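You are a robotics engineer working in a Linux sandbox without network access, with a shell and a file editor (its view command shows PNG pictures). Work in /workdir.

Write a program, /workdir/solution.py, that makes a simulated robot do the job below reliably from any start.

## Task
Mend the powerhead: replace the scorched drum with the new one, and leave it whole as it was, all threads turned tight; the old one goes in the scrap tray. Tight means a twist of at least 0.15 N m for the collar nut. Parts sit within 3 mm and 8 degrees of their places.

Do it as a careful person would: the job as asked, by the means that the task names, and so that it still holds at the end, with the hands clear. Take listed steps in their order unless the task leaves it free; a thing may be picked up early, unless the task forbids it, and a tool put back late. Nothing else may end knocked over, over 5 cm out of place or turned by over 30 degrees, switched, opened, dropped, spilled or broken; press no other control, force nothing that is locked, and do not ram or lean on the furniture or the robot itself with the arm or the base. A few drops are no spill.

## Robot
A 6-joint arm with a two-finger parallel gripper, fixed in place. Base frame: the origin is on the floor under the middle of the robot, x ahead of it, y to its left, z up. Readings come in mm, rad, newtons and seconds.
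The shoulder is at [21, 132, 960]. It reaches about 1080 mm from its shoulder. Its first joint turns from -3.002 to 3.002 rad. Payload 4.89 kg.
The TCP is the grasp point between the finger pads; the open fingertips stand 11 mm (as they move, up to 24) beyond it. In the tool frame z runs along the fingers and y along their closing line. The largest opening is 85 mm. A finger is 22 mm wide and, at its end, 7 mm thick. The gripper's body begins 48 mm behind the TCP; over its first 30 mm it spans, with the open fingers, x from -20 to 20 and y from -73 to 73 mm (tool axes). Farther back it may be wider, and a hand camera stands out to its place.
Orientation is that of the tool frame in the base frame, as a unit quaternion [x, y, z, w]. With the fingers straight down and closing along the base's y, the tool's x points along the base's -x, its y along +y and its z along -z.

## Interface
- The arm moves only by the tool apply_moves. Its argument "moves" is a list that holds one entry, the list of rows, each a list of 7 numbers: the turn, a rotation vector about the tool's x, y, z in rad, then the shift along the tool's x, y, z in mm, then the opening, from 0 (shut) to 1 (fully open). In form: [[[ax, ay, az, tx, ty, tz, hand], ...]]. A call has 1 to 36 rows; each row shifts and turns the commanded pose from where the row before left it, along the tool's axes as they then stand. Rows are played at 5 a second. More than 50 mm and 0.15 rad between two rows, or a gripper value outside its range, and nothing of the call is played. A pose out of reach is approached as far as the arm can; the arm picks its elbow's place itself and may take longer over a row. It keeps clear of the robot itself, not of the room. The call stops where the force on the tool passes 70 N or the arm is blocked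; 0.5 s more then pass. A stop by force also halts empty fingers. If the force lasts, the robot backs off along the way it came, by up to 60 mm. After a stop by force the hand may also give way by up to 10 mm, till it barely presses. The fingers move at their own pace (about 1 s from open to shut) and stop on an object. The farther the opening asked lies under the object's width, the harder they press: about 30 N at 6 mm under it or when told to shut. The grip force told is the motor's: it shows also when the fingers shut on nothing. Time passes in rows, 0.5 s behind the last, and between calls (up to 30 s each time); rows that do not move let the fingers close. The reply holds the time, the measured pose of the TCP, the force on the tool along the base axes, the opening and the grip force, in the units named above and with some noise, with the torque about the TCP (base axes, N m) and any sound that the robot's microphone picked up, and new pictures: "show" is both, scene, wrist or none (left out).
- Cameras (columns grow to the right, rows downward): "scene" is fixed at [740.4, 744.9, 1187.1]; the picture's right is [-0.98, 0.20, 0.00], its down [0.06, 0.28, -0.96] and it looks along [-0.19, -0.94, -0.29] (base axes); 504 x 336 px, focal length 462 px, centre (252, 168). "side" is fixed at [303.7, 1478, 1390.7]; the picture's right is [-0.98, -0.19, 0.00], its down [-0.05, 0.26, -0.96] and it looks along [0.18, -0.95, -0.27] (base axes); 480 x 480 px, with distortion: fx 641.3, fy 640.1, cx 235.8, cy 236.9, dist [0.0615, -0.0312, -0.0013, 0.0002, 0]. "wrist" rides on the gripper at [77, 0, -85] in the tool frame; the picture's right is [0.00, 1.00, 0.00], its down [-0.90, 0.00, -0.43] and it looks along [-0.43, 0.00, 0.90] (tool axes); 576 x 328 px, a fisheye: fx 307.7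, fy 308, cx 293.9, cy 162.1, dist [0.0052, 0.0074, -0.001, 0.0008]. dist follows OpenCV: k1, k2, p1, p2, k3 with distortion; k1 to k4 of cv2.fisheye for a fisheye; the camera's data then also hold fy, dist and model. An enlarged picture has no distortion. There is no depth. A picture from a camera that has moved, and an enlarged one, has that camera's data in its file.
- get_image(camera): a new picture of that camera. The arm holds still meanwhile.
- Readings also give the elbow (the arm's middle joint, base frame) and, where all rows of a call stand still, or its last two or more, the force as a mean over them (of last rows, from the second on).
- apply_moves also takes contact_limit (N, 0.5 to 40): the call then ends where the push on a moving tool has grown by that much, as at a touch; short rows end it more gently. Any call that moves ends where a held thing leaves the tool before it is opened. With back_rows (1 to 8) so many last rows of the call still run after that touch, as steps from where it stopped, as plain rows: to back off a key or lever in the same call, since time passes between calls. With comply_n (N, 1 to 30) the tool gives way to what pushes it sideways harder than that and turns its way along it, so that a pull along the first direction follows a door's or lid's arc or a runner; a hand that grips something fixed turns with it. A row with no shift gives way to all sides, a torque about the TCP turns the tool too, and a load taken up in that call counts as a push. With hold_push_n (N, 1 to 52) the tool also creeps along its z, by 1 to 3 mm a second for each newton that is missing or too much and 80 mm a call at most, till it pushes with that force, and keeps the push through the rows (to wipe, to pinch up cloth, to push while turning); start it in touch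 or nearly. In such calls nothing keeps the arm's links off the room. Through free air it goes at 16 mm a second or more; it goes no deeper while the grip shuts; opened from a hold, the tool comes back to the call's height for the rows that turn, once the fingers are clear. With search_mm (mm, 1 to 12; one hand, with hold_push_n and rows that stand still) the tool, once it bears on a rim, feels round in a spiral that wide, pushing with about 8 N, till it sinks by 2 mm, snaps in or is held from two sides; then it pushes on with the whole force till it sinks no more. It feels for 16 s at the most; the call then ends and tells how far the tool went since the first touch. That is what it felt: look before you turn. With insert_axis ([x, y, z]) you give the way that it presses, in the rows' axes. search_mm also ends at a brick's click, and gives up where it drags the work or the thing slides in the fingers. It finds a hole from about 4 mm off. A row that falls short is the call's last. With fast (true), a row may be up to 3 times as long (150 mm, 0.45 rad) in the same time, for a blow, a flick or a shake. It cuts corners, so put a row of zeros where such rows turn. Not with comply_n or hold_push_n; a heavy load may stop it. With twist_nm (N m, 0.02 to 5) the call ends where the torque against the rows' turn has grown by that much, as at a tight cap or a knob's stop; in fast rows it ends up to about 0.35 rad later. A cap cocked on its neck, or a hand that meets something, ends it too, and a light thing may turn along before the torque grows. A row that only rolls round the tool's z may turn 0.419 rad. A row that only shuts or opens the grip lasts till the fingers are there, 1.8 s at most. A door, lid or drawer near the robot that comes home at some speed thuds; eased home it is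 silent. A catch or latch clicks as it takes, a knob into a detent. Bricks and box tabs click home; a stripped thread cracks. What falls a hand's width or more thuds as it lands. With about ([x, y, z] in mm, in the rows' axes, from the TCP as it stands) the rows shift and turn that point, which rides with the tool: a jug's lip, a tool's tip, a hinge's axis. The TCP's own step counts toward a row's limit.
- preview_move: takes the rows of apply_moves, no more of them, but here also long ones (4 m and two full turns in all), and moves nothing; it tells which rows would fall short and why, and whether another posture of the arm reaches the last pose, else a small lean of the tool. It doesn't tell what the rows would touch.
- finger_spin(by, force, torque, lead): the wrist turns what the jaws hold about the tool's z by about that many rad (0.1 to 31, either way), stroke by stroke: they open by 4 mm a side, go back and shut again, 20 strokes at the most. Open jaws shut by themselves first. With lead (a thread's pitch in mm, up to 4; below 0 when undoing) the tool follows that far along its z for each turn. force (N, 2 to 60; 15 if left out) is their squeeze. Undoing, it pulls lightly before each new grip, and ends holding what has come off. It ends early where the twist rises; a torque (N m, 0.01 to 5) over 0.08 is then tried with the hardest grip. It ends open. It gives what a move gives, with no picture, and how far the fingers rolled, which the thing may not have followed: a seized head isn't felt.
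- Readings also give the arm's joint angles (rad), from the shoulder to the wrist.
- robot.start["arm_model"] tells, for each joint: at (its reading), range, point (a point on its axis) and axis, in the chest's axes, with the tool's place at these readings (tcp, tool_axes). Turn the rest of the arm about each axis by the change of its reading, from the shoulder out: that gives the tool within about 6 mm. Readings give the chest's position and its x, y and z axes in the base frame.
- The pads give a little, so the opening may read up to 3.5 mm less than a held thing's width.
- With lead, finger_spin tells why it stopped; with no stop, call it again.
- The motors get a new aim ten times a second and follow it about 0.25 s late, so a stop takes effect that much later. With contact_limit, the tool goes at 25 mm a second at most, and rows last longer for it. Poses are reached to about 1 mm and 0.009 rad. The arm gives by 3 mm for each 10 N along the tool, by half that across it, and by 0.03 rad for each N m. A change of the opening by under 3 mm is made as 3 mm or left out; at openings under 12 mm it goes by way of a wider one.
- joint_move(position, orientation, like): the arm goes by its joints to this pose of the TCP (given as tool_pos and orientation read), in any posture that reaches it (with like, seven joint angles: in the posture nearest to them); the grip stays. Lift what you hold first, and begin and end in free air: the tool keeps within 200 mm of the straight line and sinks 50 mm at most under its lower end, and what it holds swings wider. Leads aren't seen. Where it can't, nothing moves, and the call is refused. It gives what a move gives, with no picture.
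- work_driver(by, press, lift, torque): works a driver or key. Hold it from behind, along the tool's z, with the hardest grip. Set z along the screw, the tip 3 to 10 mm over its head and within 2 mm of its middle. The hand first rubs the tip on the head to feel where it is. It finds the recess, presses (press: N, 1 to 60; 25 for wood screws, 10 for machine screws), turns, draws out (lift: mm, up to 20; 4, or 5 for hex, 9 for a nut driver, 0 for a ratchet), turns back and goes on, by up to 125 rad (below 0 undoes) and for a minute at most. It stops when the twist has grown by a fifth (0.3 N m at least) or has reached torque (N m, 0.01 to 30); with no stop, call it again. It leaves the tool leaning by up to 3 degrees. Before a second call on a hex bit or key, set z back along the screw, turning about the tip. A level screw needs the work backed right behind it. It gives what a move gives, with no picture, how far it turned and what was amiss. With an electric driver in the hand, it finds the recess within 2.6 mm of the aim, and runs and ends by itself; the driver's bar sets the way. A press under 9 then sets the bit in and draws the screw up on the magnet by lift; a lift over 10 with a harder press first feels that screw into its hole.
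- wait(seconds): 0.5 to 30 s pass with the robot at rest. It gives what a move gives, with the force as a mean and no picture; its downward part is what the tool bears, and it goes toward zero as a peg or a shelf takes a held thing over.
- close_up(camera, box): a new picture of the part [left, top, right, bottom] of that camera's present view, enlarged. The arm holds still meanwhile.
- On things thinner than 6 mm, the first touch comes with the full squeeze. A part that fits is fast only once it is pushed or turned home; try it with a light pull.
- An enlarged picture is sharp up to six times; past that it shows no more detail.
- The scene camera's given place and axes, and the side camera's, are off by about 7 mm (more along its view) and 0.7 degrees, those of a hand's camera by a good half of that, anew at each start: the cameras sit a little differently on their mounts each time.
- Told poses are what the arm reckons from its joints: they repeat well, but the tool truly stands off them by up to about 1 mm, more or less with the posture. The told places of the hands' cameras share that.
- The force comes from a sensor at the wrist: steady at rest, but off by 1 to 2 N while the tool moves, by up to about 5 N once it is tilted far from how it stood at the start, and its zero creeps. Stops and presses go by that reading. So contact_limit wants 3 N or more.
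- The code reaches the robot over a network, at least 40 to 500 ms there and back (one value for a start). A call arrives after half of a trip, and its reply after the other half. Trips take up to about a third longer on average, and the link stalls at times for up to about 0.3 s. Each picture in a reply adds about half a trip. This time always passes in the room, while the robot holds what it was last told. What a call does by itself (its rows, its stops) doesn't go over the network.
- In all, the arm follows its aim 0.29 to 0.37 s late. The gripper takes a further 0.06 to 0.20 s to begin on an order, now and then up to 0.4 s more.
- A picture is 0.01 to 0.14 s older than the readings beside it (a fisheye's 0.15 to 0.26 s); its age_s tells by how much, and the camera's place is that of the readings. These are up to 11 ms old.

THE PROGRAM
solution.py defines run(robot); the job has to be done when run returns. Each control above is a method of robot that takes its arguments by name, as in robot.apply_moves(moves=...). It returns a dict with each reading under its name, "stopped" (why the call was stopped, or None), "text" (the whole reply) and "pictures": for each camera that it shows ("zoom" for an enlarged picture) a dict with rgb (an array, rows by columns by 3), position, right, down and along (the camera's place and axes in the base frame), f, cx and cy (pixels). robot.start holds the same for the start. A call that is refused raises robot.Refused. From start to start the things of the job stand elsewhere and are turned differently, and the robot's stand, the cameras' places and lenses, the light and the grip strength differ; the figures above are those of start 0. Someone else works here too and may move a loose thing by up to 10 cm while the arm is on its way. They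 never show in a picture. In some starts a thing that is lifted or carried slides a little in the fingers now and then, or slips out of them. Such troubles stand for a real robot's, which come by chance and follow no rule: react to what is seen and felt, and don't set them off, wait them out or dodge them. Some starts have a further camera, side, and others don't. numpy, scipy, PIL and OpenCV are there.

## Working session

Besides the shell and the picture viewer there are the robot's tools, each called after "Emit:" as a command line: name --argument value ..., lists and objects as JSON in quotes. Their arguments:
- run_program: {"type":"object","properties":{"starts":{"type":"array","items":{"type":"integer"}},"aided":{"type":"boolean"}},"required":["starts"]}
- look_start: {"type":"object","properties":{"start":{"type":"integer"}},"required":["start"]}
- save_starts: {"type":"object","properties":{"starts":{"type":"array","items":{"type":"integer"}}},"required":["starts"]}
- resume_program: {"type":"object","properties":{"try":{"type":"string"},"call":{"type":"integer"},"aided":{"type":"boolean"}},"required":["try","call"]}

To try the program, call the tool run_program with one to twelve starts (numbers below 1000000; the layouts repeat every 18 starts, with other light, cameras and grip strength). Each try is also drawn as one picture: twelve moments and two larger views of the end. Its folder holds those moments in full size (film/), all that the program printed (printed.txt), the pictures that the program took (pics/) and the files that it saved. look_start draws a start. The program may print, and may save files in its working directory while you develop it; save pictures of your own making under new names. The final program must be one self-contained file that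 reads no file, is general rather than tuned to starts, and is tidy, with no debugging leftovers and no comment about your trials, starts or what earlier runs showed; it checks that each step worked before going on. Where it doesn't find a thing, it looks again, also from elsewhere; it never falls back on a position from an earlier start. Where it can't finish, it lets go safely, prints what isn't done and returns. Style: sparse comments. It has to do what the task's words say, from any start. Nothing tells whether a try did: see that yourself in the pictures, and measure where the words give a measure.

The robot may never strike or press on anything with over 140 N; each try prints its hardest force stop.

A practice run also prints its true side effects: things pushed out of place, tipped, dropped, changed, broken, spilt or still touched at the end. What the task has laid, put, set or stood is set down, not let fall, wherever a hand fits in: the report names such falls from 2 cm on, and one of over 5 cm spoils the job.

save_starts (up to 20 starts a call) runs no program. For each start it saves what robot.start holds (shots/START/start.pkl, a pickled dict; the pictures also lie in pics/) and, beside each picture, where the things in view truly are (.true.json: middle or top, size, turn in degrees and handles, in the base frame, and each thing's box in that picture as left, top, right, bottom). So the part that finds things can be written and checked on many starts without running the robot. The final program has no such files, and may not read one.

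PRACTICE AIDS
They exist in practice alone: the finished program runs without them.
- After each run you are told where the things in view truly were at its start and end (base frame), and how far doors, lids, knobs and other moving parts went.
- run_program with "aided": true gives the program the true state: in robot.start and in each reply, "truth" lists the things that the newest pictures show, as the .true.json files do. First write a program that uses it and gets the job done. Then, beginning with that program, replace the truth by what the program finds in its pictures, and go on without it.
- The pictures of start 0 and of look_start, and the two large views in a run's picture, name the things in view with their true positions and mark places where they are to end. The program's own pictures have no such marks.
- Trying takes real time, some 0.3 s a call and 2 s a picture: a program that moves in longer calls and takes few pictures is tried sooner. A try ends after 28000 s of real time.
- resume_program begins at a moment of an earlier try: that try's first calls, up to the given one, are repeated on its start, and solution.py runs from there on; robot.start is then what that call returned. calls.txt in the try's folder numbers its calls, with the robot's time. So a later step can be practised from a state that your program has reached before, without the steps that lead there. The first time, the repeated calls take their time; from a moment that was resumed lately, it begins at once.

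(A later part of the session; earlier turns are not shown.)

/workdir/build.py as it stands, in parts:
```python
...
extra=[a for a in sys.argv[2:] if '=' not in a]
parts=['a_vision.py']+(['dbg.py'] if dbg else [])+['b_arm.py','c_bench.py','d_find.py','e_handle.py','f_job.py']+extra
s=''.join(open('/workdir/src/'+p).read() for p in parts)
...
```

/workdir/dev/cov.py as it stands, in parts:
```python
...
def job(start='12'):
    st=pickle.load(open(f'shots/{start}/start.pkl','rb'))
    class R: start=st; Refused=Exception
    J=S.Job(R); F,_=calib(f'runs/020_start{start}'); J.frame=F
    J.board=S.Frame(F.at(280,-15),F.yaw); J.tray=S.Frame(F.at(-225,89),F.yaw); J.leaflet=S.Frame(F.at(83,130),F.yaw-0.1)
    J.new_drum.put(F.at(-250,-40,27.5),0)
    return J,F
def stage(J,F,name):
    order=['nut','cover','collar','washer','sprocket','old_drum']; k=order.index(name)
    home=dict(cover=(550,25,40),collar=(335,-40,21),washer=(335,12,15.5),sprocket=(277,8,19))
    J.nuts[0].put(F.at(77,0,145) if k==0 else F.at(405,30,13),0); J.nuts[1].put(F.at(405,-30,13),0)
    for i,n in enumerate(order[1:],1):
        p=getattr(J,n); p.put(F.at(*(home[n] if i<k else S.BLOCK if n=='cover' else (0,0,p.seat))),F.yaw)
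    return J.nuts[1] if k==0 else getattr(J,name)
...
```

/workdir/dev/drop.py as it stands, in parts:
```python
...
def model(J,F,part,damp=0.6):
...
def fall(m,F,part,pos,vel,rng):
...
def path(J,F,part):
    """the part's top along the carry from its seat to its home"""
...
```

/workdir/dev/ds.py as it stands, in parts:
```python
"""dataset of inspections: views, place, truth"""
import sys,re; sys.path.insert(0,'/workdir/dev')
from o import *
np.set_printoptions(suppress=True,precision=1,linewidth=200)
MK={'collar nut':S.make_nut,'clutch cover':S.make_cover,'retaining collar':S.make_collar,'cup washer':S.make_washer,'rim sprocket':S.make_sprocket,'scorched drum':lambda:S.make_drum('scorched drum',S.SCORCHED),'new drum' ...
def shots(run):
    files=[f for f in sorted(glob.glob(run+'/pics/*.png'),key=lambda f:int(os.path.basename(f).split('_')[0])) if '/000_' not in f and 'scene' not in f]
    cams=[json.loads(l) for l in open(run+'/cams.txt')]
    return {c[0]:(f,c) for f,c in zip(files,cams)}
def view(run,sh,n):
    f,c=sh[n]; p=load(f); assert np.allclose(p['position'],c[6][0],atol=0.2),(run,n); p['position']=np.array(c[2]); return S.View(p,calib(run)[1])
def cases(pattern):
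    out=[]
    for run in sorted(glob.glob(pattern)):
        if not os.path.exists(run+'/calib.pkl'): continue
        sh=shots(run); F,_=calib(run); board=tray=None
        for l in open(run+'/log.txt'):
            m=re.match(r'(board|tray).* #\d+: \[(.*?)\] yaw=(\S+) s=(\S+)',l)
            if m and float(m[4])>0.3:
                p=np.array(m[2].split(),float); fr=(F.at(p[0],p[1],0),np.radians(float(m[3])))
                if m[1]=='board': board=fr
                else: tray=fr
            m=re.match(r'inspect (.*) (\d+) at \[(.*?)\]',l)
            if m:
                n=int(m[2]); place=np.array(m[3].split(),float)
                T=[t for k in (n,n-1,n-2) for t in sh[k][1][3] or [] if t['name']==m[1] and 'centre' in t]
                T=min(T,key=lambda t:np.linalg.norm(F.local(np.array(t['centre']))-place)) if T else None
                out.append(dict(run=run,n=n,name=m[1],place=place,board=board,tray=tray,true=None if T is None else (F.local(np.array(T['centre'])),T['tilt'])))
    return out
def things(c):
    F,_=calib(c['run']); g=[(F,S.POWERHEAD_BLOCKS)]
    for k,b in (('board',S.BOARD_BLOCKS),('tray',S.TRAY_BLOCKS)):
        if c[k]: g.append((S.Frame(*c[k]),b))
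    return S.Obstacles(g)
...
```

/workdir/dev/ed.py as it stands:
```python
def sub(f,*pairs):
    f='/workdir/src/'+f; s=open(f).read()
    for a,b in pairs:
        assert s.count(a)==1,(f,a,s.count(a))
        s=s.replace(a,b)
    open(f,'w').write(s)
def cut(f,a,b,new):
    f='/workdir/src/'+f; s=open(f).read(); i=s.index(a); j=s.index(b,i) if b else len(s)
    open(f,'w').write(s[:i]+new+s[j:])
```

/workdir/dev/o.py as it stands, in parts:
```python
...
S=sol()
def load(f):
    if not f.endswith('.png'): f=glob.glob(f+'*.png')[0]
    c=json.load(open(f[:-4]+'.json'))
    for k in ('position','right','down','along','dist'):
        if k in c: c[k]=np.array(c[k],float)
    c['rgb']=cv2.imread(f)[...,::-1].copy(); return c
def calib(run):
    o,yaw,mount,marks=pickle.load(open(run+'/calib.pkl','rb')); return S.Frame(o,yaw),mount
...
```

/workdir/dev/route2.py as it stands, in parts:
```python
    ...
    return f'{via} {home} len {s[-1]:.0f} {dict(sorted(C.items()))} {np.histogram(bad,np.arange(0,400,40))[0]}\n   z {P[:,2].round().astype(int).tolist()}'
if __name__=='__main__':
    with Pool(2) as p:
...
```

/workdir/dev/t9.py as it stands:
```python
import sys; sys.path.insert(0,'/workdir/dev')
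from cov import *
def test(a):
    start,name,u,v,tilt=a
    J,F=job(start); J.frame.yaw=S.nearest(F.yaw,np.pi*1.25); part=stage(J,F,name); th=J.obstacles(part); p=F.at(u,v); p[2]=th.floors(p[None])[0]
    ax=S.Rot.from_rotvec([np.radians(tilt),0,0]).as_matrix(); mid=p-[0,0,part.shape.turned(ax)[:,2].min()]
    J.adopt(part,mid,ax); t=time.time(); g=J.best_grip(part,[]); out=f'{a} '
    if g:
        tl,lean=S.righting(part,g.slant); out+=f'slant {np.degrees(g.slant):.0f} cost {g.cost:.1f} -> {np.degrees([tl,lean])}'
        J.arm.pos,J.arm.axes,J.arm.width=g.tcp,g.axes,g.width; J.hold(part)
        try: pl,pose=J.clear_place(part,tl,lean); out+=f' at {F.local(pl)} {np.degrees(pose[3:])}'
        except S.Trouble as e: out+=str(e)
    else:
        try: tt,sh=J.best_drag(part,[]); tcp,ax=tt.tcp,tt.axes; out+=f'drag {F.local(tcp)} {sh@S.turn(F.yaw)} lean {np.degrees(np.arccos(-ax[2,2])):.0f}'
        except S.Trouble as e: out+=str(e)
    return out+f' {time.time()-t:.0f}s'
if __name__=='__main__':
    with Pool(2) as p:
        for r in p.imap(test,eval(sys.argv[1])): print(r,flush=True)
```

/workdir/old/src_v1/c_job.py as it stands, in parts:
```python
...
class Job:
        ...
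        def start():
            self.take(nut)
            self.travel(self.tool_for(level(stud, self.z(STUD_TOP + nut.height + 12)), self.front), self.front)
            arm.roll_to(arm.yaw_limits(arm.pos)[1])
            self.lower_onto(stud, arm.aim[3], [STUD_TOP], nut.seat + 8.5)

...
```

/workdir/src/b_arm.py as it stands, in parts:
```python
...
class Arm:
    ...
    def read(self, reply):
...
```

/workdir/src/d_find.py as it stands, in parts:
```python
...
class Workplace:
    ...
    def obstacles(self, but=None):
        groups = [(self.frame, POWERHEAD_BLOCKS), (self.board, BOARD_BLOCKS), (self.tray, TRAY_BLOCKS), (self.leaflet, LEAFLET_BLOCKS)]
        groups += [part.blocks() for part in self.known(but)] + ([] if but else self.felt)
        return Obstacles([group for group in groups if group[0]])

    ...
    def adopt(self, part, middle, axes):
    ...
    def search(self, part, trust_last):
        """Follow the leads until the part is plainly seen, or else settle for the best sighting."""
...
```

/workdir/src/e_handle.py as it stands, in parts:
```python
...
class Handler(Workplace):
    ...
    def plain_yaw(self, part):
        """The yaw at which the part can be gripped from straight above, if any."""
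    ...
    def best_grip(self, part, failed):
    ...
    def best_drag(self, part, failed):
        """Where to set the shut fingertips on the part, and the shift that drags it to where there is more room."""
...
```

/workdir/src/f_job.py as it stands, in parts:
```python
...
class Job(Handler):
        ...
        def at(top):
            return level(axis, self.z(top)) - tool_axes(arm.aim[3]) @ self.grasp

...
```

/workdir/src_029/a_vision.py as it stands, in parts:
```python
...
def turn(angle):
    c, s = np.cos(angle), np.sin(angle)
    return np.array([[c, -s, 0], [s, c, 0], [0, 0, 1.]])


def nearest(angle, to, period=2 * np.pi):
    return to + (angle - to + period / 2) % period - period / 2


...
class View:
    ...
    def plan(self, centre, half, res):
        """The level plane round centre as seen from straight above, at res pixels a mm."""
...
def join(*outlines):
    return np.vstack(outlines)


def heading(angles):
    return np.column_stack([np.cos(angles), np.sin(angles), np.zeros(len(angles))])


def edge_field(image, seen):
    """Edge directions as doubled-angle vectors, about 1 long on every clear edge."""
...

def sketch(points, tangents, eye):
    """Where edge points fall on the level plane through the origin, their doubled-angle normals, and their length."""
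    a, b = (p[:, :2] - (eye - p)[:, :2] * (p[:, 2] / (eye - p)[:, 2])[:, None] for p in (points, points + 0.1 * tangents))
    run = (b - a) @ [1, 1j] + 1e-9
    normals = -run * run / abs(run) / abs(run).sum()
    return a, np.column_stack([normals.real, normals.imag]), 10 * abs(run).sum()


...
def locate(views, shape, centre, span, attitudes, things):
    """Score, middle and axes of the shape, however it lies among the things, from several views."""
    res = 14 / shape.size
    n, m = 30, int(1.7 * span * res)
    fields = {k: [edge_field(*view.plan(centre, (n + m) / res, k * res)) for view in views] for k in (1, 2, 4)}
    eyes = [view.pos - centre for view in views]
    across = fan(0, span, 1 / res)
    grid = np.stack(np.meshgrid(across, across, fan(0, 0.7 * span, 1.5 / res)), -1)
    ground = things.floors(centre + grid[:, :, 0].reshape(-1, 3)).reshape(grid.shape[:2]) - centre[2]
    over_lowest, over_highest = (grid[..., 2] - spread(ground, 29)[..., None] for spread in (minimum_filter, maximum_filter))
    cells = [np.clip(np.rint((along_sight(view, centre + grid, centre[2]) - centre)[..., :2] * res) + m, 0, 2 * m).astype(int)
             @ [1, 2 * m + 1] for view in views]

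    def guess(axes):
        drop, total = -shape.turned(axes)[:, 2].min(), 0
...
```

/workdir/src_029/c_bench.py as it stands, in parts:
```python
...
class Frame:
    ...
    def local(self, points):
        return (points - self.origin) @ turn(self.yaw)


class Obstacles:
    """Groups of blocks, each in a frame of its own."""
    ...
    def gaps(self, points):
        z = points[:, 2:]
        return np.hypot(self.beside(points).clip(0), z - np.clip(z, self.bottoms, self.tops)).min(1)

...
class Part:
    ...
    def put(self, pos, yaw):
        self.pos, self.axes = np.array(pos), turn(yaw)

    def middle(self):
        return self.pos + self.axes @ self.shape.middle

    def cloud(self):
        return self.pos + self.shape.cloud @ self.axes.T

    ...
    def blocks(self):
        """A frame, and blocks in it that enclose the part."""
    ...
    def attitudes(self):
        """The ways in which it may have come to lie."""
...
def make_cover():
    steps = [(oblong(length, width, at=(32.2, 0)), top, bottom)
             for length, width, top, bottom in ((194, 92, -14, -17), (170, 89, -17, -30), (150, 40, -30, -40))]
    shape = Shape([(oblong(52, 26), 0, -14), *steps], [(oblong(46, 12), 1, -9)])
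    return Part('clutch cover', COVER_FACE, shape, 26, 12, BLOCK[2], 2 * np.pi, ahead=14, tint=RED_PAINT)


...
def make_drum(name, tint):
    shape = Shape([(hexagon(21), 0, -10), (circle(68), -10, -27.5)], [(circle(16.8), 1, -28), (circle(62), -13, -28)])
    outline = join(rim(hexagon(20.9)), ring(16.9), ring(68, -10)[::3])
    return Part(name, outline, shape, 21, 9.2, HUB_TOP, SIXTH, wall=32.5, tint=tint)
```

View /tmp/m.png

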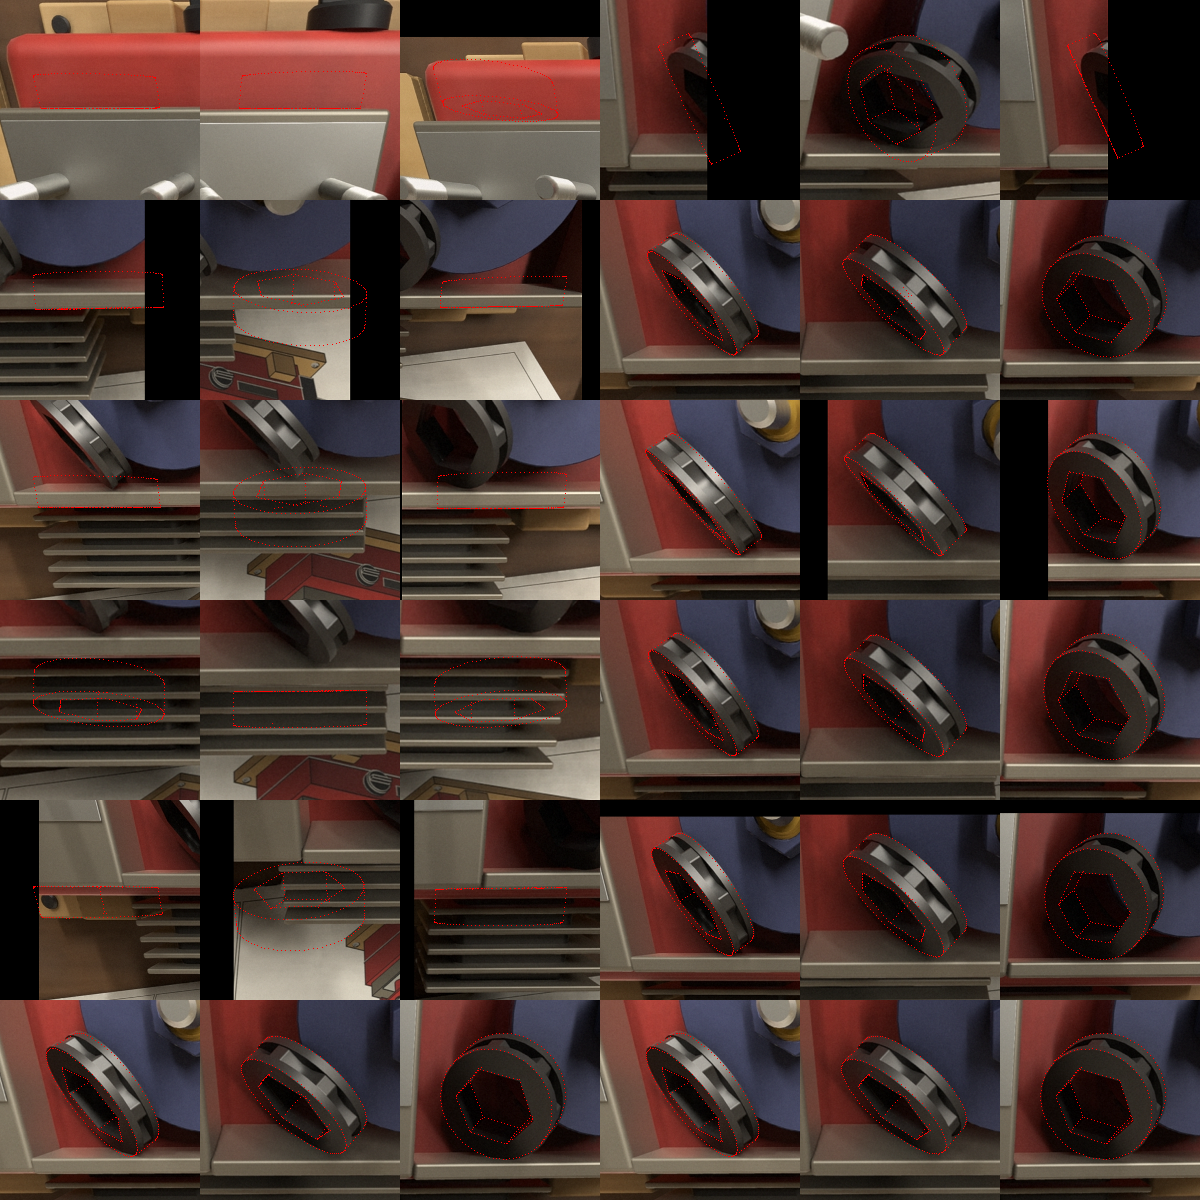

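```bash
cd /workdir && cat dev/o.py | head -20; cat > dev/ev.py <<'E'
"""regression of locate over logged inspections"""
import sys; sys.path.insert(0,'/workdir/dev')
from ds import *
import time, pickle
from multiprocessing import Pool
def collect():
    out=[]
    for run in sorted(glob.glob('runs/02[2-9]_start*')+glob.glob('runs/03*_start*')):
        try: C=cases(run)
        except Exception as e: continue
        L=open(run+'/log.txt').read()
        for c in C:
            if c['true'] is None: continue
            m=re.search(rf"inspect {c['name']} {c['n']} at \[.*?\] s=(\S+) c=(\S+) \[(.*?)\] tilt (\d+)",L)
            if not m: continue
            size=MK[c['name']]().shape.size; span=30+size/4; d=c['true'][0]-c['place']
            c['inrange']=bool(np.abs(d[:2]).max()<span-2 and abs(d[2])<0.7*span-1)
            c['old']=(float(m[1]),float(np.linalg.norm(np.array(m[3].split(),float)-c['true'][0])),int(m[4]))
            steps=re.findall(r'===== (.*)',L[:m.start()]); c['step']=steps[-1] if steps else ''
            out.append(c)
    return out
def scene(c):
    F,_=calib(c['run']); g=[(F,S.POWERHEAD_BLOCKS)]
    for k,b in (('board',S.BOARD_BLOCKS),('tray',S.TRAY_BLOCKS)):
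        if c[k]: g.append((S.Frame(*c[k]),b))
    st=c['step']
    if c['name']=='collar nut':
        p=S.make_cover(); p.put(F.at(*S.BLOCK),F.yaw); g.append(p.blocks())
    if 'drum' not in c['name']:
        p=S.make_drum('d',S.STEEL); p.put(F.at(0,0,114),F.yaw); g.append(p.blocks())
    return F,S.Obstacles(g)
def one(c):
    F,th=scene(c); run=c['run']; sh=shots(run); part=MK[c['name']](); part.put(F.at(0,0,0),F.yaw)
    try: V=[view(run,sh,c['n']-k) for k in (2,1,0)]
    except Exception: return None
    t=time.time(); s,mid,ax=S.locate(V,part.shape,F.at(*c['place']),30+part.shape.size/4,part.attitudes(),th)
    return s,float(np.linalg.norm(F.local(mid)-c['true'][0])),round(np.degrees(np.arccos(ax[2,2]))),time.time()-t
if __name__=='__main__':
    if sys.argv[1]=='collect':
        C=collect(); pickle.dump(C,open('dev/cases.pkl','wb'))
        from collections import Counter
        print(Counter((c['name'],c['inrange'],c['old'][1]<(12 if 'cover' in c['name'] else 5)) for c in C))
        for c in C:
            if c['inrange'] and c['old'][1]>(12 if 'cover' in c['name'] else 5): print(c['run'][5:],c['n'],c['name'],c['true'],np.round(c['old'],2))
    else:
        C=pickle.load(open('dev/cases.pkl','rb')); ok=lambda c,d: d<(12 if 'cover' in c['name'] else 5)
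        rng=np.random.default_rng(0)
        hard=[c for c in C if c['inrange'] and not ok(c,c['old'][1])]
        easy=[c for c in C if c['inrange'] and ok(c,c['old'][1])]; easy=sorted(easy,key=lambda c:c['old'][0])[:50]+[easy[k] for k in rng.choice(len(easy),30,False)]
        none=[c for c in C if not c['inrange'] and c['old'][1]>30]; none=sorted(none,key=lambda c:-c['old'][0])[:30]
        with Pool(2) as p:
            for name,set_ in (('hard',hard),('easy',easy),('none',none)):
                R=p.map(one,set_,1); Z=[(c,r) for c,r in zip(set_,R) if r]
                pickle.dump(Z,open(f'dev/ev_{sys.argv[1]}_{name}.pkl','wb'))
                print(name,sum(ok(c,r[1]) for c,r in Z),'/',len(Z),'hit scores',np.percentile([r[0] for c,r in Z if ok(c,r[1])] or [0],[0,10,50]).round(2).tolist(),'miss scores',np.percentile([r[0] for c,r in Z if not ok(c,r[1])] or [0],[50,90,100]).round(2).tolist(),'t',round(np.mean([r[3] for c,r in Z]),1),flush=True)
E
python3 dev/ev.py collect
```

```text
"""dev helpers: S = the solution's namespace, ortho views in the powerhead frame"""
import numpy as np, cv2, json, glob, sys, pickle, os
import types
def sol():
    m=types.ModuleType('S'); sys.modules['S']=m
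    src=''.join(open('/workdir/src/'+p).read() for p in sorted(os.listdir('/workdir/src')) if p[1]=='_' and p.endswith('.py'))
    m.DBG={}; exec(compile(''.join(l if '#DBG' not in l or 'alts' in l else '\n' for l in src.splitlines(True)),'S','exec'),m.__dict__); return m
S=sol()
def load(f):
    if not f.endswith('.png'): f=glob.glob(f+'*.png')[0]
    c=json.load(open(f[:-4]+'.json'))
    for k in ('position','right','down','along','dist'):
        if k in c: c[k]=np.array(c[k],float)
    c['rgb']=cv2.imread(f)[...,::-1].copy(); return c
def calib(run):
    o,yaw,mount,marks=pickle.load(open(run+'/calib.pkl','rb')); return S.Frame(o,yaw),mount
def ortho(run,name,u0,u1,v0,v1,z,s=4,grid=10):
    F,mount=calib(run); c=load(run+'/pics/'+name); V=S.View(c,mount)
    uu,vv=np.meshgrid(np.arange(u0,u1,1/s),np.arange(v1,v0,-1/s))
    P=F.origin+np.stack([uu,vv,np.full(uu.shape,z)],-1)@S.turn(F.yaw).TTraceback (most recent call last):
  File "/workdir/dev/ev.py", line 40, in <module>
    C=collect(); pickle.dump(C,open('dev/cases.pkl','wb'))
  File "/workdir/dev/ev.py", line 11, in collect
    L=open(run+'/log.txt').read()
      ~~~~^^^^^^^^^^^^^^^^
FileNotFoundError: [Errno 2] No such file or directory: 'runs/024_start0/log.txt'
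```

```bash
cd /workdir && sed -i "s/        try: C=cases(run)/        if not os.path.exists(run+'\/log.txt'): continue\n        try: C=cases(run)/" dev/ev.py && python3 dev/ev.py collect
```

```text
Counter({('retaining collar', False, False): 424, ('retaining collar', True, True): 140, ('collar nut', True, True): 137, ('cup washer', True, True): 101, ('collar nut', False, False): 67, ('rim sprocket', True, True): 58, ('rim sprocket', False, False): 57, ('clutch cover', True, True): 48, ('clutch cover', False, False): 44, ('cup washer', False, False): 33, ('retaining collar', False, True): 17, ('clutch cover', False, True): 17, ('collar nut', False, True): 12, ('scorched drum', True, True): 12, ('retaining collar', True, False): 8, ('clutch cover', True, False): 6, ('rim sprocket', False, True): 6, ('new drum', True, True): 6, ('scorched drum', False, False): 6, ('new drum', False, False): 5, ('collar nut', True, False): 3, ('cup washer', False, True): 3, ('rim sprocket', True, False): 3, ('cup washer', True, False): 2, ('scorched drum', False, True): 1, ('new drum', False, True): 1})
022_start12 27 clutch cover (array([318.1,  15.1,  35.6]), 2) [ 0.6 67.  84. ]
022_start17 30 clutch cover (array([ 76.1,  27.2, 128.6]), 27) [ 0.1 54.  63. ]
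022_start17 37 clutch cover (array([ 76.1,  27.2, 128.6]), 27) [ 0.2 87.5 75. ]
022_start17 47 clutch cover (array([ 76.1,  27.2, 128.6]), 27) [ 0.2 74.4 68. ]
022_start17 64 clutch cover (array([ 76.1,  27.2, 128.6]), 27) [ 0.2 84.8 75. ]
023_start2 104 retaining collar (array([35.9, 24.4, 92.7]), 90) [ 0.2 37.6 59. ]
023_start6 65 collar nut (array([181.8, -24.5,  10.8]), 103) [ 1.2 28.4  1. ]
023_start6 90 collar nut (array([181.8, -24.5,  10.8]), 103) [ 1.2 40.6  2. ]
026_start3 65 collar nut (array([180.2, -41. ,  11.1]), 101) [-0.  46.1  2. ]
029_start29 69 clutch cover (array([177.6, -19.2,  95. ]), 58) [ 0.1 71.2 84. ]
030_start36 81 cup washer (array([45.6,  6.6, 96.9]), 138) [ 0.6 41.6 66. ]
030_start41 55 cup washer (array([41.3, 25.7, 96.2]), 39) [ 0.9 30.1 74. ]
030_start44 32 retaining collar (array([-35.7,  17.2,  92.8]), 90) [ 0.3 19.2 78. ]
030_start44 124 retaining collar (array([-35.7,  17.2,  92.8]), 90) [ 0.2 34.9 81. ]
030_start44 258 retaining collar (array([-35.7,  17.2,  92.8]), 90) [ 0.2 34.2 80. ]
030_start44 395 retaining collar (array([-35.7,  17.2,  92.8]), 90) [ 0.2 34.5 80. ]
030_start44 469 retaining collar (array([-35.7,  17.2,  92.8]), 90) [ 0.3 35.  80. ]
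030_start44 642 retaining collar (array([-35.7,  17.2,  92.8]), 90) [ 0.2 47.9 78. ]
030_start44 833 retaining collar (array([-35.7,  17.2,  92.8]), 90) [ 0.2 33.8 80. ]
033_start69 48 rim sprocket (array([ 30.3,  22.6, 102.7]), 57) [ 0.3 40.8 76. ]
033_start69 54 rim sprocket (array([ 30.3,  22.6, 102.7]), 57) [ 0.4 37.5 59. ]
033_start69 60 rim sprocket (array([ 30.3,  22.6, 102.7]), 57) [ 0.3 54.4 57. ]
```

```bash
cd /workdir && cp -r src src_033 && time python3 dev/ev.py base
```

```text
hard 8 / 22 hit scores [-0.06, 0.15, 0.62] miss scores [0.3, 1.03, 1.23] t 4.3
easy 79 / 80 hit scores [0.18, 0.4, 0.66] miss scores [0.43, 0.43, 0.43] t 3.3
none 2 / 30 hit scores [0.6, 0.63, 0.77] miss scores [0.57, 0.75, 0.87] t 3.3
real	3m59.157s
user	7m37.003s
sys	0m11.933s
```

```bash
cd /workdir && python3 - <<'E'
import sys; sys.path.insert(0,'dev')
from ed import *
sub('a_vision.py',("""def sketch(points, tangents, eye):""",'''def without_lines(field, length):
    """Fade out the straight edges that run on for more than length pixels."""
    lines, half = 0, length // 2
    for x, y, _ in heading(np.arange(0, np.pi, np.pi / 48)):
        end = np.rint([half * x, half * y]).astype(int)
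        stroke = cv2.line(np.zeros((2 * half + 1,) * 2, np.uint8), half - end, half + end, 1)
        lines = np.maximum(lines, cv2.morphologyEx(field @ np.float32([y * y - x * x, -2 * x * y]), cv2.MORPH_OPEN, stroke))
    return field * (1 - lines / (np.linalg.norm(field, axis=-1) + 1e-6))[..., None]


def sketch(points, tangents, eye):'''),
("""    fields = {k: [edge_field(*view.plan(centre, (n + m) / res, k * res)) for view in views] for k in (1, 2, 4)}
""","""    fields = {k: [edge_field(*view.plan(centre, (n + m) / res, k * res)) for view in views] for k in (1, 2, 4)}
    fields[1] = [without_lines(field, 36) for field in fields[1]]
"""))
E
time python3 dev/ev.py l1
```

```text
hard 17 / 22 hit scores [0.05, 0.13, 0.59] miss scores [0.19, 1.2, 1.23] t 4.0
easy 79 / 80 hit scores [0.15, 0.41, 0.65] miss scores [0.14, 0.14, 0.14] t 3.2
none 4 / 30 hit scores [0.6, 0.61, 0.71] miss scores [0.09, 0.35, 0.57] t 3.5
real	3m54.547s
user	7m31.449s
sys	0m10.478s
```

```bash
cd /workdir && python3 - <<'E'
import sys,pickle; sys.path.insert(0,'dev')
from ds import *
for n in ('hard','easy','none'):
    for c,r in pickle.load(open(f'dev/ev_l1_{n}.pkl','rb')):
        ok=r[1]<(12 if 'cover' in c['name'] else 5)
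        if n=='hard' or (n=='easy' and (not ok or r[0]<0.42)) or (n=='none' and not ok and r[0]>0.25): print(n,c['run'][5:],c['n'],c['name'],c['true'],np.round(c['old'],2),'->',[round(float(x),2) for x in r[:3]])
E
for s in 36 38 41 44; do echo == $s; grep -E "^(=====|rescue|RESCUE|nudge|no grip|STOP|RECOV)" runs/030_start$s/log.txt | cut -c1-150 | head -24; done
```

```text
hard 022_start12 27 clutch cover (array([318.1,  15.1,  35.6]), 2) [ 0.6 67.  84. ] -> [0.99, 1.04, 4.0]
hard 022_start17 30 clutch cover (array([ 76.1,  27.2, 128.6]), 27) [ 0.1 54.  63. ] -> [0.59, 4.56, 19.0]
hard 022_start17 37 clutch cover (array([ 76.1,  27.2, 128.6]), 27) [ 0.2 87.5 75. ] -> [0.81, 1.47, 30.0]
hard 022_start17 47 clutch cover (array([ 76.1,  27.2, 128.6]), 27) [ 0.2 74.4 68. ] -> [0.56, 5.64, 18.0]
hard 022_start17 64 clutch cover (array([ 76.1,  27.2, 128.6]), 27) [ 0.2 84.8 75. ] -> [0.62, 5.54, 19.0]
hard 023_start2 104 retaining collar (array([35.9, 24.4, 92.7]), 90) [ 0.2 37.6 59. ] -> [0.52, 0.57, 89.0]
hard 023_start6 65 collar nut (array([181.8, -24.5,  10.8]), 103) [ 1.2 28.4  1. ] -> [1.17, 28.39, 1.0]
hard 023_start6 90 collar nut (array([181.8, -24.5,  10.8]), 103) [ 1.2 40.6  2. ] -> [1.23, 40.6, 2.0]
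hard 026_start3 65 collar nut (array([180.2, -41. ,  11.1]), 101) [-0.  46.1  2. ] -> [0.65, 0.8, 99.0]
hard 029_start29 69 clutch cover (array([177.6, -19.2,  95. ]), 58) [ 0.1 71.2 84. ] -> [0.79, 0.48, 58.0]
hard 030_start36 81 cup washer (array([45.6,  6.6, 96.9]), 138) [ 0.6 41.6 66. ] -> [0.63, 1.44, 138.0]
hard 030_start41 55 cup washer (array([41.3, 25.7, 96.2]), 39) [ 0.9 30.1 74. ] -> [0.19, 37.43, 74.0]
hard 030_start44 32 retaining collar (array([-35.7,  17.2,  92.8]), 90) [ 0.3 19.2 78. ] -> [0.24, 0.62, 94.0]
hard 030_start44 124 retaining collar (array([-35.7,  17.2,  92.8]), 90) [ 0.2 34.9 81. ] -> [0.08, 24.41, 91.0]
hard 030_start44 258 retaining collar (array([-35.7,  17.2,  92.8]), 90) [ 0.2 34.2 80. ] -> [0.05, 2.22, 78.0]
hard 030_start44 395 retaining collar (array([-35.7,  17.2,  92.8]), 90) [ 0.2 34.5 80. ] -> [0.05, 24.46, 87.0]
hard 030_start44 469 retaining collar (array([-35.7,  17.2,  92.8]), 90) [ 0.3 35.  80. ] -> [0.25, 0.94, 87.0]
hard 030_start44 642 retaining collar (array([-35.7,  17.2,  92.8]), 90) [ 0.2 47.9 78. ] -> [0.15, 3.03, 76.0]
hard 030_start44 833 retaining collar (array([-35.7,  17.2,  92.8]), 90) [ 0.2 33.8 80. ] -> [0.1, 2.69, 76.0]
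hard 033_start69 48 rim sprocket (array([ 30.3,  22.6, 102.7]), 57) [ 0.3 40.8 76. ] -> [0.66, 2.22, 57.0]
hard 033_start69 54 rim sprocket (array([ 30.3,  22.6, 102.7]), 57) [ 0.4 37.5 59. ] -> [0.5, 1.69, 57.0]
hard 033_start69 60 rim sprocket (array([ 30.3,  22.6, 102.7]), 57) [ 0.3 54.4 57. ] -> [0.66, 2.08, 57.0]
easy 030_start44 441 retaining collar (array([-35.7,  17.2,  92.8]), 90) [ 0.2  1.2 89. ] -> [0.15, 1.21, 93.0]
easy 030_start44 745 retaining collar (array([-35.7,  17.2,  92.8]), 90) [ 0.2  0.9 88. ] -> [0.21, 0.95, 92.0]
easy 030_start44 593 retaining collar (array([-35.7,  17.2,  92.8]), 90) [ 0.3  0.6 88. ] -> [0.26, 0.56, 92.0]
easy 030_start44 161 retaining collar (array([-35.7,  17.2,  92.8]), 90) [ 0.3  0.8 88. ] -> [0.27, 0.8, 93.0]
easy 030_start44 301 retaining collar (array([-35.7,  17.2,  92.8]), 90) [ 0.3  0.8 88. ] -> [0.29, 0.85, 92.0]
easy 026_start10 173 retaining collar (array([233.2,   9.1,  23.1]), 161) [ 0.4  0.7 17. ] -> [0.39, 0.73, 17.0]
easy 023_start2 484 retaining collar (array([35.9, 24.4, 92.7]), 90) [ 0.4  1.2 83. ] -> [0.4, 1.17, 97.0]
easy 023_start2 162 retaining collar (array([35.9, 24.4, 92.7]), 90) [ 0.4  1.2 98. ] -> [0.42, 1.17, 98.0]
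easy 023_start2 230 retaining collar (array([35.9, 24.4, 92.7]), 90) [ 0.4  1.1 82. ] -> [0.41, 1.11, 98.0]
easy 023_start2 92 retaining collar (array([35.9, 24.4, 92.7]), 90) [ 0.4  1.6 84. ] -> [0.41, 1.27, 84.0]
easy 030_start44 593 retaining collar (array([-35.7,  17.2,  92.8]), 90) [ 0.3  0.6 88. ] -> [0.26, 0.56, 92.0]
easy 029_start29 89 clutch cover (array([445.6, 113.1,  20. ]), 0) [1.  2.4 1. ] -> [0.14, 96.02, 57.0]
none 027_start14 102 cup washer (array([227.3,  20.8,  21.1]), 0) [  0.8  53.6 100. ] -> [0.35, 109.22, 175.0]
none 027_start14 74 cup washer (array([185.6,  18.6,   3.1]), 180) [  0.8  87.9 101. ] -> [0.3, 63.65, 104.0]
none 027_start14 127 cup washer (array([252.8,  22.2,  18.1]), 20) [ 0.8 49.3 99. ] -> [0.33, 84.15, 177.0]
none 027_start15 126 cup washer (array([219.8,  19.3,  21.3]), 0) [  0.6  62.8 102. ] -> [0.35, 30.77, 103.0]
none 030_start44 233 retaining collar (array([-35.7,  17.2,  92.8]), 90) [  0.6 479.8  90. ] -> [0.44, 481.93, 93.0]
none 031_start43 45 scorched drum (array([-384.2,  -80.1,   14.1]), 0) [  0.6 175.6 105. ] -> [0.29, 181.23, 59.0]
none 032_start58 30 clutch cover (array([ 116.3, -167.8, -700. ]), 0) [  0.6 820.6  49. ] -> [0.57, 820.54, 49.0]
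== 36
===== crevice retaining collar 0.56
no grip retaining collar
nudge [ 35.4  25.8 119.8] [ 44.6  12.7 119.8] [164.76   0.    -0.     0.  ] [-0.7  0.8  3.1]
no grip retaining collar
nudge [ 35.3  25.9 119.8] [ 44.5  12.8 119.8] [-15.24   0.    -0.     0.  ] [-0.1  0.9  3.1]
no grip retaining collar
nudge [ 37.4  22.3 119.8] [ 44.2   7.8 119.8] [164.76   0.    -0.     0.  ] [-0.6  0.5  2.3]
no grip retaining collar
STOP the retaining collar lies where the fingers cannot get at it
===== crevice cup washer 2.31
rescue cup washer slant 14 w 30 cost -8.1 [-27.9  36.4 130.6] [94.39  6.88 -1.96  0.  ]
RECOVERED
===== crevice cup washer 0.31
no grip cup washer
nudge [ 42.7   9.4 130.8] [ 44.2  -6.6 130.8] [134.76   0.    -0.     0.  ] [2.9 2.2 1.7]
no grip cup washer
nudge [ 45.9   8.5 130.9] [ 41.9 -39.3 130.9] [299.76   0.    -0.     0.  ] [0.6 0.  2.3]
rescue cup washer slant -165 w 30 cost 20.2 [ 34.9   4.1 116.5] [222.92 -43.74  31.09   0.  ]
RESCUE FAILED the cup washer was missed 38.0
no grip cup washer
nudge [ 43.5  10.1 130.4] [ 39.5 -37.7 130.4] [104.76   0.    -0.     0.  ] [-0.4  1.1  3.8]
no grip cup washer
nudge [ 41.8   8.6 131.4] [ 43.2  -7.3 131.4] [29.76  0.   -0.    0.  ] [0.2 0.6 2.1]
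no grip cup washer
== 38
===== crevice retaining collar 0.79
no grip retaining collar
nudge [ 31.3  29.1 122.1] [ 40.5  16.  122.1] [165.12   5.15  19.38  -0.  ] [-1.  -0.2  3.7]
no grip retaining collar
nudge [ 29.4  32.6 122.2] [ 40.7  21.3 122.2] [165.12   7.36  27.69  -0.  ] [-0.3  0.5  3.4]
no grip retaining collar
STOP the retaining collar lies where the fingers cannot get at it
===== crevice cup washer 2.37
rescue cup washer slant 0 w 30 cost -8.6 [-30.6  29.8 131.6] [155.64  -2.32  -6.9    0.  ]
RECOVERED
===== crevice cup washer 0.72
RECOVERED
===== crevice cup washer -0.49
no grip cup washer
nudge [ 43.4 -22.9 114.3] [ 39.8 -62.7 114.3] [120.12   0.    -0.     0.  ] [-0.4  0.1  2.9]
STOP the cup washer was not found
== 41
===== crevice retaining collar 0.22
no grip retaining collar
nudge [ 46.4  12.1 119.8] [ 42.2  27.5 119.8] [44.83  0.   -0.    0.  ] [-0.1  0.2  3.4]
no grip retaining collar
nudge [ 41.1  24.4 119.8] [ 45.2   9.  119.8] [-15.17   0.    -0.     0.  ] [-0.1  0.5  3. ]
no grip retaining collar
nudge [ 46.9  14.3 122.2] [ 42.7  29.7 122.2] [134.83  20.32  20.2   -0.  ] [0.1 0.1 2.8]
no grip retaining collar
nudge [ 41.8  27.  119.8] [ 46.   11.5 119.8] [44.83  0.   -0.    0.  ] [-0.3  0.2  4.5]
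no grip retaining collar
nudge [ 44.2  12.1 119.8] [ 42.8  28.  119.8] [239.83   0.    -0.     0.  ] [0.1 0.  4.8]
no grip retaining collar
nudge [ 44.8   8.5 119.8] [ 43.3  24.4 119.8] [164.83   0.    -0.     0.  ] [ 0.  -0.3  3.1]
no grip retaining collar
STOP the retaining collar lies where the fingers cannot get at it
===== crevice cup washer 0.68
STOP the cup washer was not found
== 44
===== crevice retaining collar 2.34
rescue retaining collar slant -60 w 18 cost -0.9 [ 30.6  57.3 128.8] [134.4   20.01  19.6   -0.  ]
RESCUE FAILED the retaining collar was missed 0.0
rescue retaining collar slant -45 w 18 cost 1.2 [-156.8  124.6   66.6] [217.5  -39.77  24.54   0.  ]
RESCUE FAILED the retaining collar was missed 0.0
rescue retaining collar slant -60 w 18 cost 0.5 [ 31.8  68.6 124.4] [135.49  18.03  18.34  -0.  ]
RESCUE FAILED the retaining collar was missed 0.0
rescue retaining collar slant -60 w 18 cost -1.1 [ 41.9  89.3 107.1] [135.51  12.74  12.97  -0.  ]
RESCUE FAILED the retaining collar was missed 0.0
rescue retaining collar slant -90 w 18 cost 0.6 [ 33.8  58.2 121.2] [135.    -2.64  -2.64   0.  ]
RESCUE FAILED the retaining collar was missed 24.5
STOP the retaining collar was not found
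===== crevice cup washer -0.03
rescue cup washer slant -30 w 30 cost 1.7 [ 44.6 -14.2 119.5] [ 54.79   0.45 -29.33   0.  ]
RECOVERED
===== crevice cup washer 0.74
RECOVERED
===== crevice cup washer 0.27
no grip cup washer
nudge [ 45.4  12.2 131. ] [ 38.7  26.7 131. ] [135.2   0.   -0.    0. ] [-1.3 -0.5  3.7]
no grip cup washer
STOP the cup washer lies where the fingers cannot get at it
```

```bash
cd /workdir && python3 - <<'E'
import sys; sys.path.insert(0,'dev')
from ed import *
sub('a_vision.py',("return field * (1 - lines / (np","return field * (1 - 0.75 * lines / (np"))
E
python3 dev/ev.py l2; timeout 300 python3 dev/t9.py "[('12','collar',u,v,t) for u,v,t in ((46,12,0),(41,25,0),(35,26,0),(31,29,0),(48,30,0),(46,0,0),(46,-12,0),(44,20,90))]"
```

```text
hard 15 / 22 hit scores [0.07, 0.15, 0.56] miss scores [0.19, 1.19, 1.22] t 4.4
easy 79 / 80 hit scores [0.15, 0.4, 0.65] miss scores [0.14, 0.14, 0.14] t 3.6
none 4 / 30 hit scores [0.6, 0.62, 0.71] miss scores [0.13, 0.36, 0.55] t 2.9
('12', 'collar', 46, 12, 0) slant 0 cost -9.0 -> [0. 0.] at [200.  60.   0.] [225.1   0.   -0.    0. ] 4s
('12', 'collar', 41, 25, 0) drag [ 41.   25.  119.8] [  4.1 -15.5   0. ] lean 0 5s
('12', 'collar', 35, 26, 0) the retaining collar lies where the fingers cannot get at it 7s
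('12', 'collar', 31, 29, 0) the retaining collar lies where the fingers cannot get at it 6s
('12', 'collar', 48, 30, 0) drag [ 44.   27.  119.8] [  2.  -23.9   0. ] lean 0 5s
('12', 'collar', 46, 0, 0) slant 0 cost -9.0 -> [0. 0.] at [200.  60.   0.] [225.1   0.   -0.    0. ] 4s
('12', 'collar', 46, -12, 0) slant 0 cost -9.0 -> [0. 0.] at [200.  60.   0.] [225.1   0.   -0.    0. ] 4s
('12', 'collar', 44, 20, 90) drag [ 42.9  18.1 129. ] [-11.3  11.3   0. ] lean 20 3s
```

```bash
cd /workdir && python3 - <<'E'
import sys; sys.path.insert(0,'dev')
from ed import *
sub('a_vision.py',("return field * (1 - 0.75 * lines / (np","return field * (1 - lines / (np"))
E
cat > dev/t12.py <<'E'
import sys; sys.path.insert(0,'/workdir/dev')
from ev import *
C=[c for c in pickle.load(open('dev/cases.pkl','rb')) if c['name']=='clutch cover' and c['inrange']]
with Pool(2) as p: R=p.map(one,C,1)
for c,r in zip(C,R):
    if r and (r[1]>12 or r[0]<0.6): print(c['run'][5:],c['n'],c['place'],c['true'],np.round(c['old'],2),[round(float(x),2) for x in r[:3]])
print(len(C))
c=[c for c in C if c['n']==89 and '029_start29' in c['run']][0]
run=c['run']; sh=shots(run); F,_=calib(run); V=[view(run,sh,89-k) for k in (2,1,0)]; res=14/S.make_cover().shape.size; rows=[]
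for v in V:
    im,seen=v.plan(F.at(*c['place']),42/res,res); f=S.edge_field(im,seen); g=S.without_lines(f,36)
    rows.append(np.hstack([im[...,::-1]]+[np.dstack([np.linalg.norm(x,axis=-1)*255]*3) for x in (f,g)]))
cv2.imwrite('/tmp/m.png',cv2.resize(np.vstack(rows).clip(0,255).astype(np.uint8),None,fx=3,fy=3,interpolation=0))
E
python3 dev/t12.py
```

```text
022_start17 30 [ 62.8   3.2 147.8] (array([ 76.1,  27.2, 128.6]), 27) [ 0.1 54.  63. ] [0.59, 4.56, 19.0]
022_start17 47 [ 80.9  -0.9 158.5] (array([ 76.1,  27.2, 128.6]), 27) [ 0.2 74.4 68. ] [0.56, 5.64, 18.0]
028_start17 74 [231.9  12.3  62.2] (array([284.7,  22.9,  28.6]), 8) [0.7 1.1 5. ] [0.45, 5.47, 8.0]
028_start17 77 [285.7  22.5  28.4] (array([284.7,  22.9,  28.6]), 8) [0.8 1.  5. ] [0.5, 5.21, 6.0]
028_start17 87 [256.3   4.4  36.3] (array([255. ,   4.4,  36.6]), 4) [0.9 1.2 5. ] [0.59, 1.79, 7.0]
029_start29 86 [480.4  87.6  40.1] (array([445.6, 113.1,  20. ]), 0) [0.9 2.7 2. ] [0.1, 80.65, 7.0]
029_start29 89 [444.8 110.6  20.2] (array([445.6, 113.1,  20. ]), 0) [1.  2.4 1. ] [0.14, 96.02, 57.0]
54
```

View /tmp/m.png

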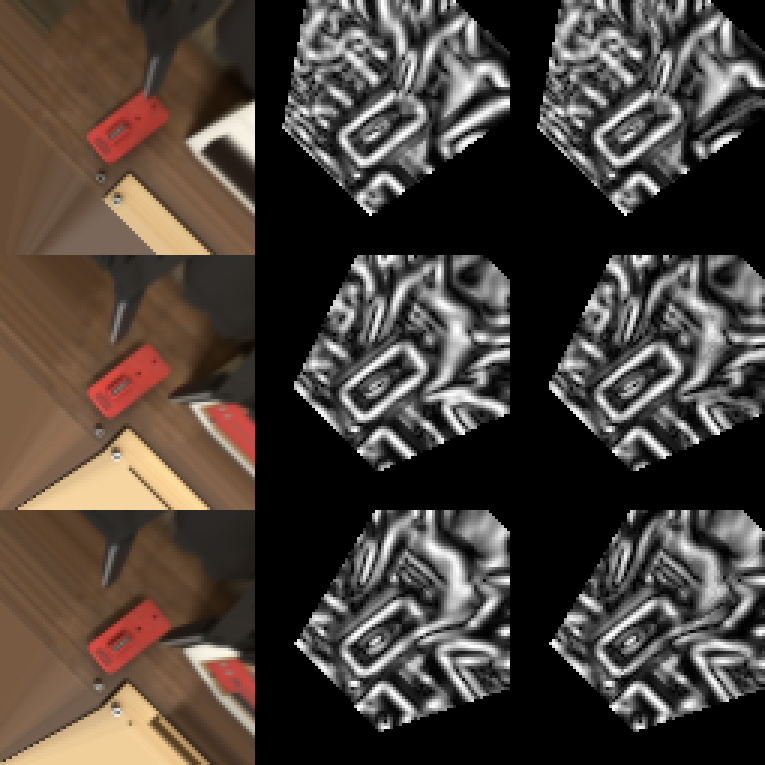

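```bash
cd /workdir && cat > dev/crev.py <<'E'
import sys; sys.path.insert(0,'/workdir/dev')
from drop import *
from collections import Counter
def poses(name,n,seed=0):
    J,F=job(); part=stage(J,F,name); m=model(J,F,part,0.6); rng=np.random.default_rng(seed); out=[]; tot=0
    for p in (J.washer,J.sprocket,J.old_drum):
        if p is not part: p.lost=True
    m2=model(J,F,part,0.6)
    while len(out)<n:
        tot+=1; u=rng.uniform(0,110); p=np.array([u,0.03*u,np.interp(u,[0,25],[134,156])+part.height])
        r=fall(m,F,part,p,np.array([150,5,0])*rng.choice([1,1,1,-1]),rng)
        if r is None: continue
        l=F.local(r[0])
        if not(-50<l[0]<60 and -30<l[1]<42 and l[2]<106): continue
        d=mujoco.MjData(m2); top=r[0]-r[1]@part.shape.middle; d.qpos[:3]=F.local(top)/1e3; d.qpos[3:]=np.roll(S.Rot.from_matrix(S.turn(-F.yaw)@r[1]).as_quat(),1)
        mujoco.mj_step(m2,d,1500); ax=S.turn(F.yaw)@S.Rot.from_quat(np.roll(d.qpos[3:],-1)).as_matrix()
        out.append((name,r,(F.at(*d.qpos[:3]*1e3)+ax@part.shape.middle,ax)))
    print(name,'share',round(n/tot,2),flush=True)
    return out
def plan(J,part,r):
    J.adopt(part,*r)
    if J.plain_yaw(part) is not None or J.best_grip(part,[]) is not None: return 'grip'
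    try: J.best_drag(part,[]); return 'drag'
    except S.Trouble: return 'none'
def one(a):
    name,r,r2=a; J,F=job(); J.frame.yaw=S.nearest(F.yaw,np.pi*1.25); part=stage(J,F,name); on=plan(J,part,r)
    if on=='grip': return name,on,'',None
    for p in (J.washer,J.sprocket,J.old_drum):
        if p is not part: p.lost=True
    d=lambda r:(*F.local(r[0])[:2].round().astype(int).tolist(),round(np.degrees(np.arccos(r[1][2,2]))))
    return name,on,plan(J,part,r2),(d(r),d(r2))
if __name__=='__main__':
    for name in sys.argv[2:]:
        P=poses(name,int(sys.argv[1])); pickle.dump(P,open(f'dev/crev_{name}.pkl','wb'))
        with Pool(2) as p: R=p.map(one,P,1)
        print(Counter(r[1:3] for r in R),[r[1:] for r in R if r[2] not in ('','grip')],flush=True)
E
timeout 575 python3 dev/crev.py 30 collar washer sprocket
```

```text
collar share 0.48
Counter({('drag', 'grip'): 11, ('drag', 'drag'): 10, ('grip', ''): 6, ('none', 'grip'): 2, ('none', 'drag'): 1}) [('drag', 'drag', ((47, 29, 135), (47, 29, 136))), ('drag', 'drag', ((43, 26, 90), (42, 27, 90))), ('drag', 'drag', ((37, 21, 90), (37, 21, 90))), ('drag', 'drag', ((37, 23, 90), (37, 22, 90))), ('drag', 'drag', ((47, 11, 90), (47, 11, 90))), ('drag', 'drag', ((29, 28, 90), (29, 29, 90))), ('drag', 'drag', ((45, 10, 90), (46, 11, 90))), ('drag', 'drag', ((48, 29, 129), (48, 29, 130))), ('drag', 'drag', ((41, 16, 90), (39, 11, 90))), ('drag', 'drag', ((47, 14, 90), (48, 15, 90))), ('none', 'drag', ((36, 25, 180), (36, 25, 180)))]
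washer share 0.43
Counter({('grip', ''): 19, ('drag', 'drag'): 9, ('drag', 'grip'): 2}) [('drag', 'drag', ((44, 24, 148), (44, 24, 149))), ('drag', 'drag', ((44, 22, 31), (44, 22, 29))), ('drag', 'drag', ((43, 28, 124), (43, 28, 125))), ('drag', 'drag', ((47, 21, 48), (47, 21, 48))), ('drag', 'drag', ((50, 23, 123), (50, 23, 124))), ('drag', 'drag', ((38, 17, 127), (35, 15, 142))), ('drag', 'drag', ((47, 24, 131), (47, 24, 132))), ('drag', 'drag', ((37, 15, 76), (31, 16, 49))), ('drag', 'drag', ((48, 24, 131), (47, 24, 131)))]
sprocket share 0.33
Counter({('grip', ''): 25, ('drag', 'grip'): 4, ('none', 'grip'): 1}) []
```

```bash
cd /workdir && cat > dev/t13.py <<'E'
import sys; sys.path.insert(0,'/workdir/dev')
from cov import *
def test(a):
    name,u,v,z,tilt,az=a
    J,F=job(); J.frame.yaw=S.nearest(F.yaw,np.pi*1.25); part=stage(J,F,name)
    ax=S.turn(F.yaw+np.radians(az))@S.Rot.from_rotvec([0,np.radians(tilt),0]).as_matrix()
    J.adopt(part,F.at(u,v,z),ax); things=J.obstacles(part); cloud=part.cloud(); middle=part.middle(); out=str(a)
    for k in (0.8,0.7,0.6):
        core=k*cloud+(1-k)*middle+S.UP; far=[]
        for way in S.heading(F.yaw+np.radians(np.arange(-180,180,10))):
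            n=0
            for sh in np.outer(range(8,50,8),way):
                if not things.gaps(core+sh).all(): break
                n+=1
            far.append(n)
        out+=f'\n  {k} '+''.join(map(str,far))
    g=J.best_grip(part,[]); out+=f' grip {g is not None} '
    try: tt,sh=J.best_drag(part,[]); out+=f'drag {F.local(tt.tcp)} {sh@S.turn(F.yaw)} lean {np.degrees(np.arccos(-tt.axes[2,2])):.0f}'
    except S.Trouble as e: out+='none'
    return out
if __name__=='__main__':
    with Pool(2) as p:
        for r in p.imap(test,[('sprocket',37.3,20.4,99.3,43,33),('sprocket',33,23.9,99.6,48,40),('collar',35,26,90.5,0,0),('collar',31,29,90.5,0,0),('collar',41,25,90.5,0,0),('washer',45.4,12.2,97,45,15),('washer',44,22,95,31,30),('collar',-35.7,17.2,94,90,-25)]): print(r,flush=True)
E
python3 dev/t13.py
```

```text
('sprocket', 37.3, 20.4, 99.3, 43, 33)
  0.8 000000000000111100000100000000000000
  0.7 000000000000211111111111000000010000
  0.6 000000000000221111111111111111110000 grip False none
('sprocket', 33, 23.9, 99.6, 48, 40)
  0.8 000000000000001111110000000000000000
  0.7 000000000000022111111000000000000000
  0.6 000000000000022211111110000000000000 grip False none
('collar', 35, 26, 90.5, 0, 0)
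  0.8 000000000005332222122111000000011000
  0.7 000000000016432222222111110001111100
  0.6 000000000116432222222211111111111210 grip False none
('collar', 31, 29, 90.5, 0, 0)
  0.8 000000000000433222221000000000000000
  0.7 000000000000543222221100000000000100
  0.6 000000000001543322222110000000001110 grip False none
('collar', 41, 25, 90.5, 0, 0)
  0.8 100000111263211111111111110001111111
  0.7 110001111663221111111111111111111211
  0.6 111111111664221111111111111111111221 grip False drag [ 41.   25.  119.8] [  4.1 -15.5   0. ] lean 0
('washer', 45.4, 12.2, 97, 45, 15)
  0.8 000000001610000000000000001112210000
  0.7 000000011621000000000000012222211000
  0.6 000000116631100000000000112222231100 grip False drag [ 45.4  12.2 133.3] [-6.7 14.5  0. ] lean 0
('washer', 44, 22, 95, 31, 30)
  0.8 000000000110000000000000000000001100
  0.7 000000001221000000000000000000111110
  0.6 000000111631110000000001111111111111 grip False drag [ 39.7  26.3 130.5] [  1.4 -15.9   0. ] lean 11
('collar', -35.7, 17.2, 94, 90, -25)
  0.8 000000000000000000000000211110000000
  0.7 000000010000000000000000221111000000
  0.6 000000111000000000000001222221100000 grip False none
```

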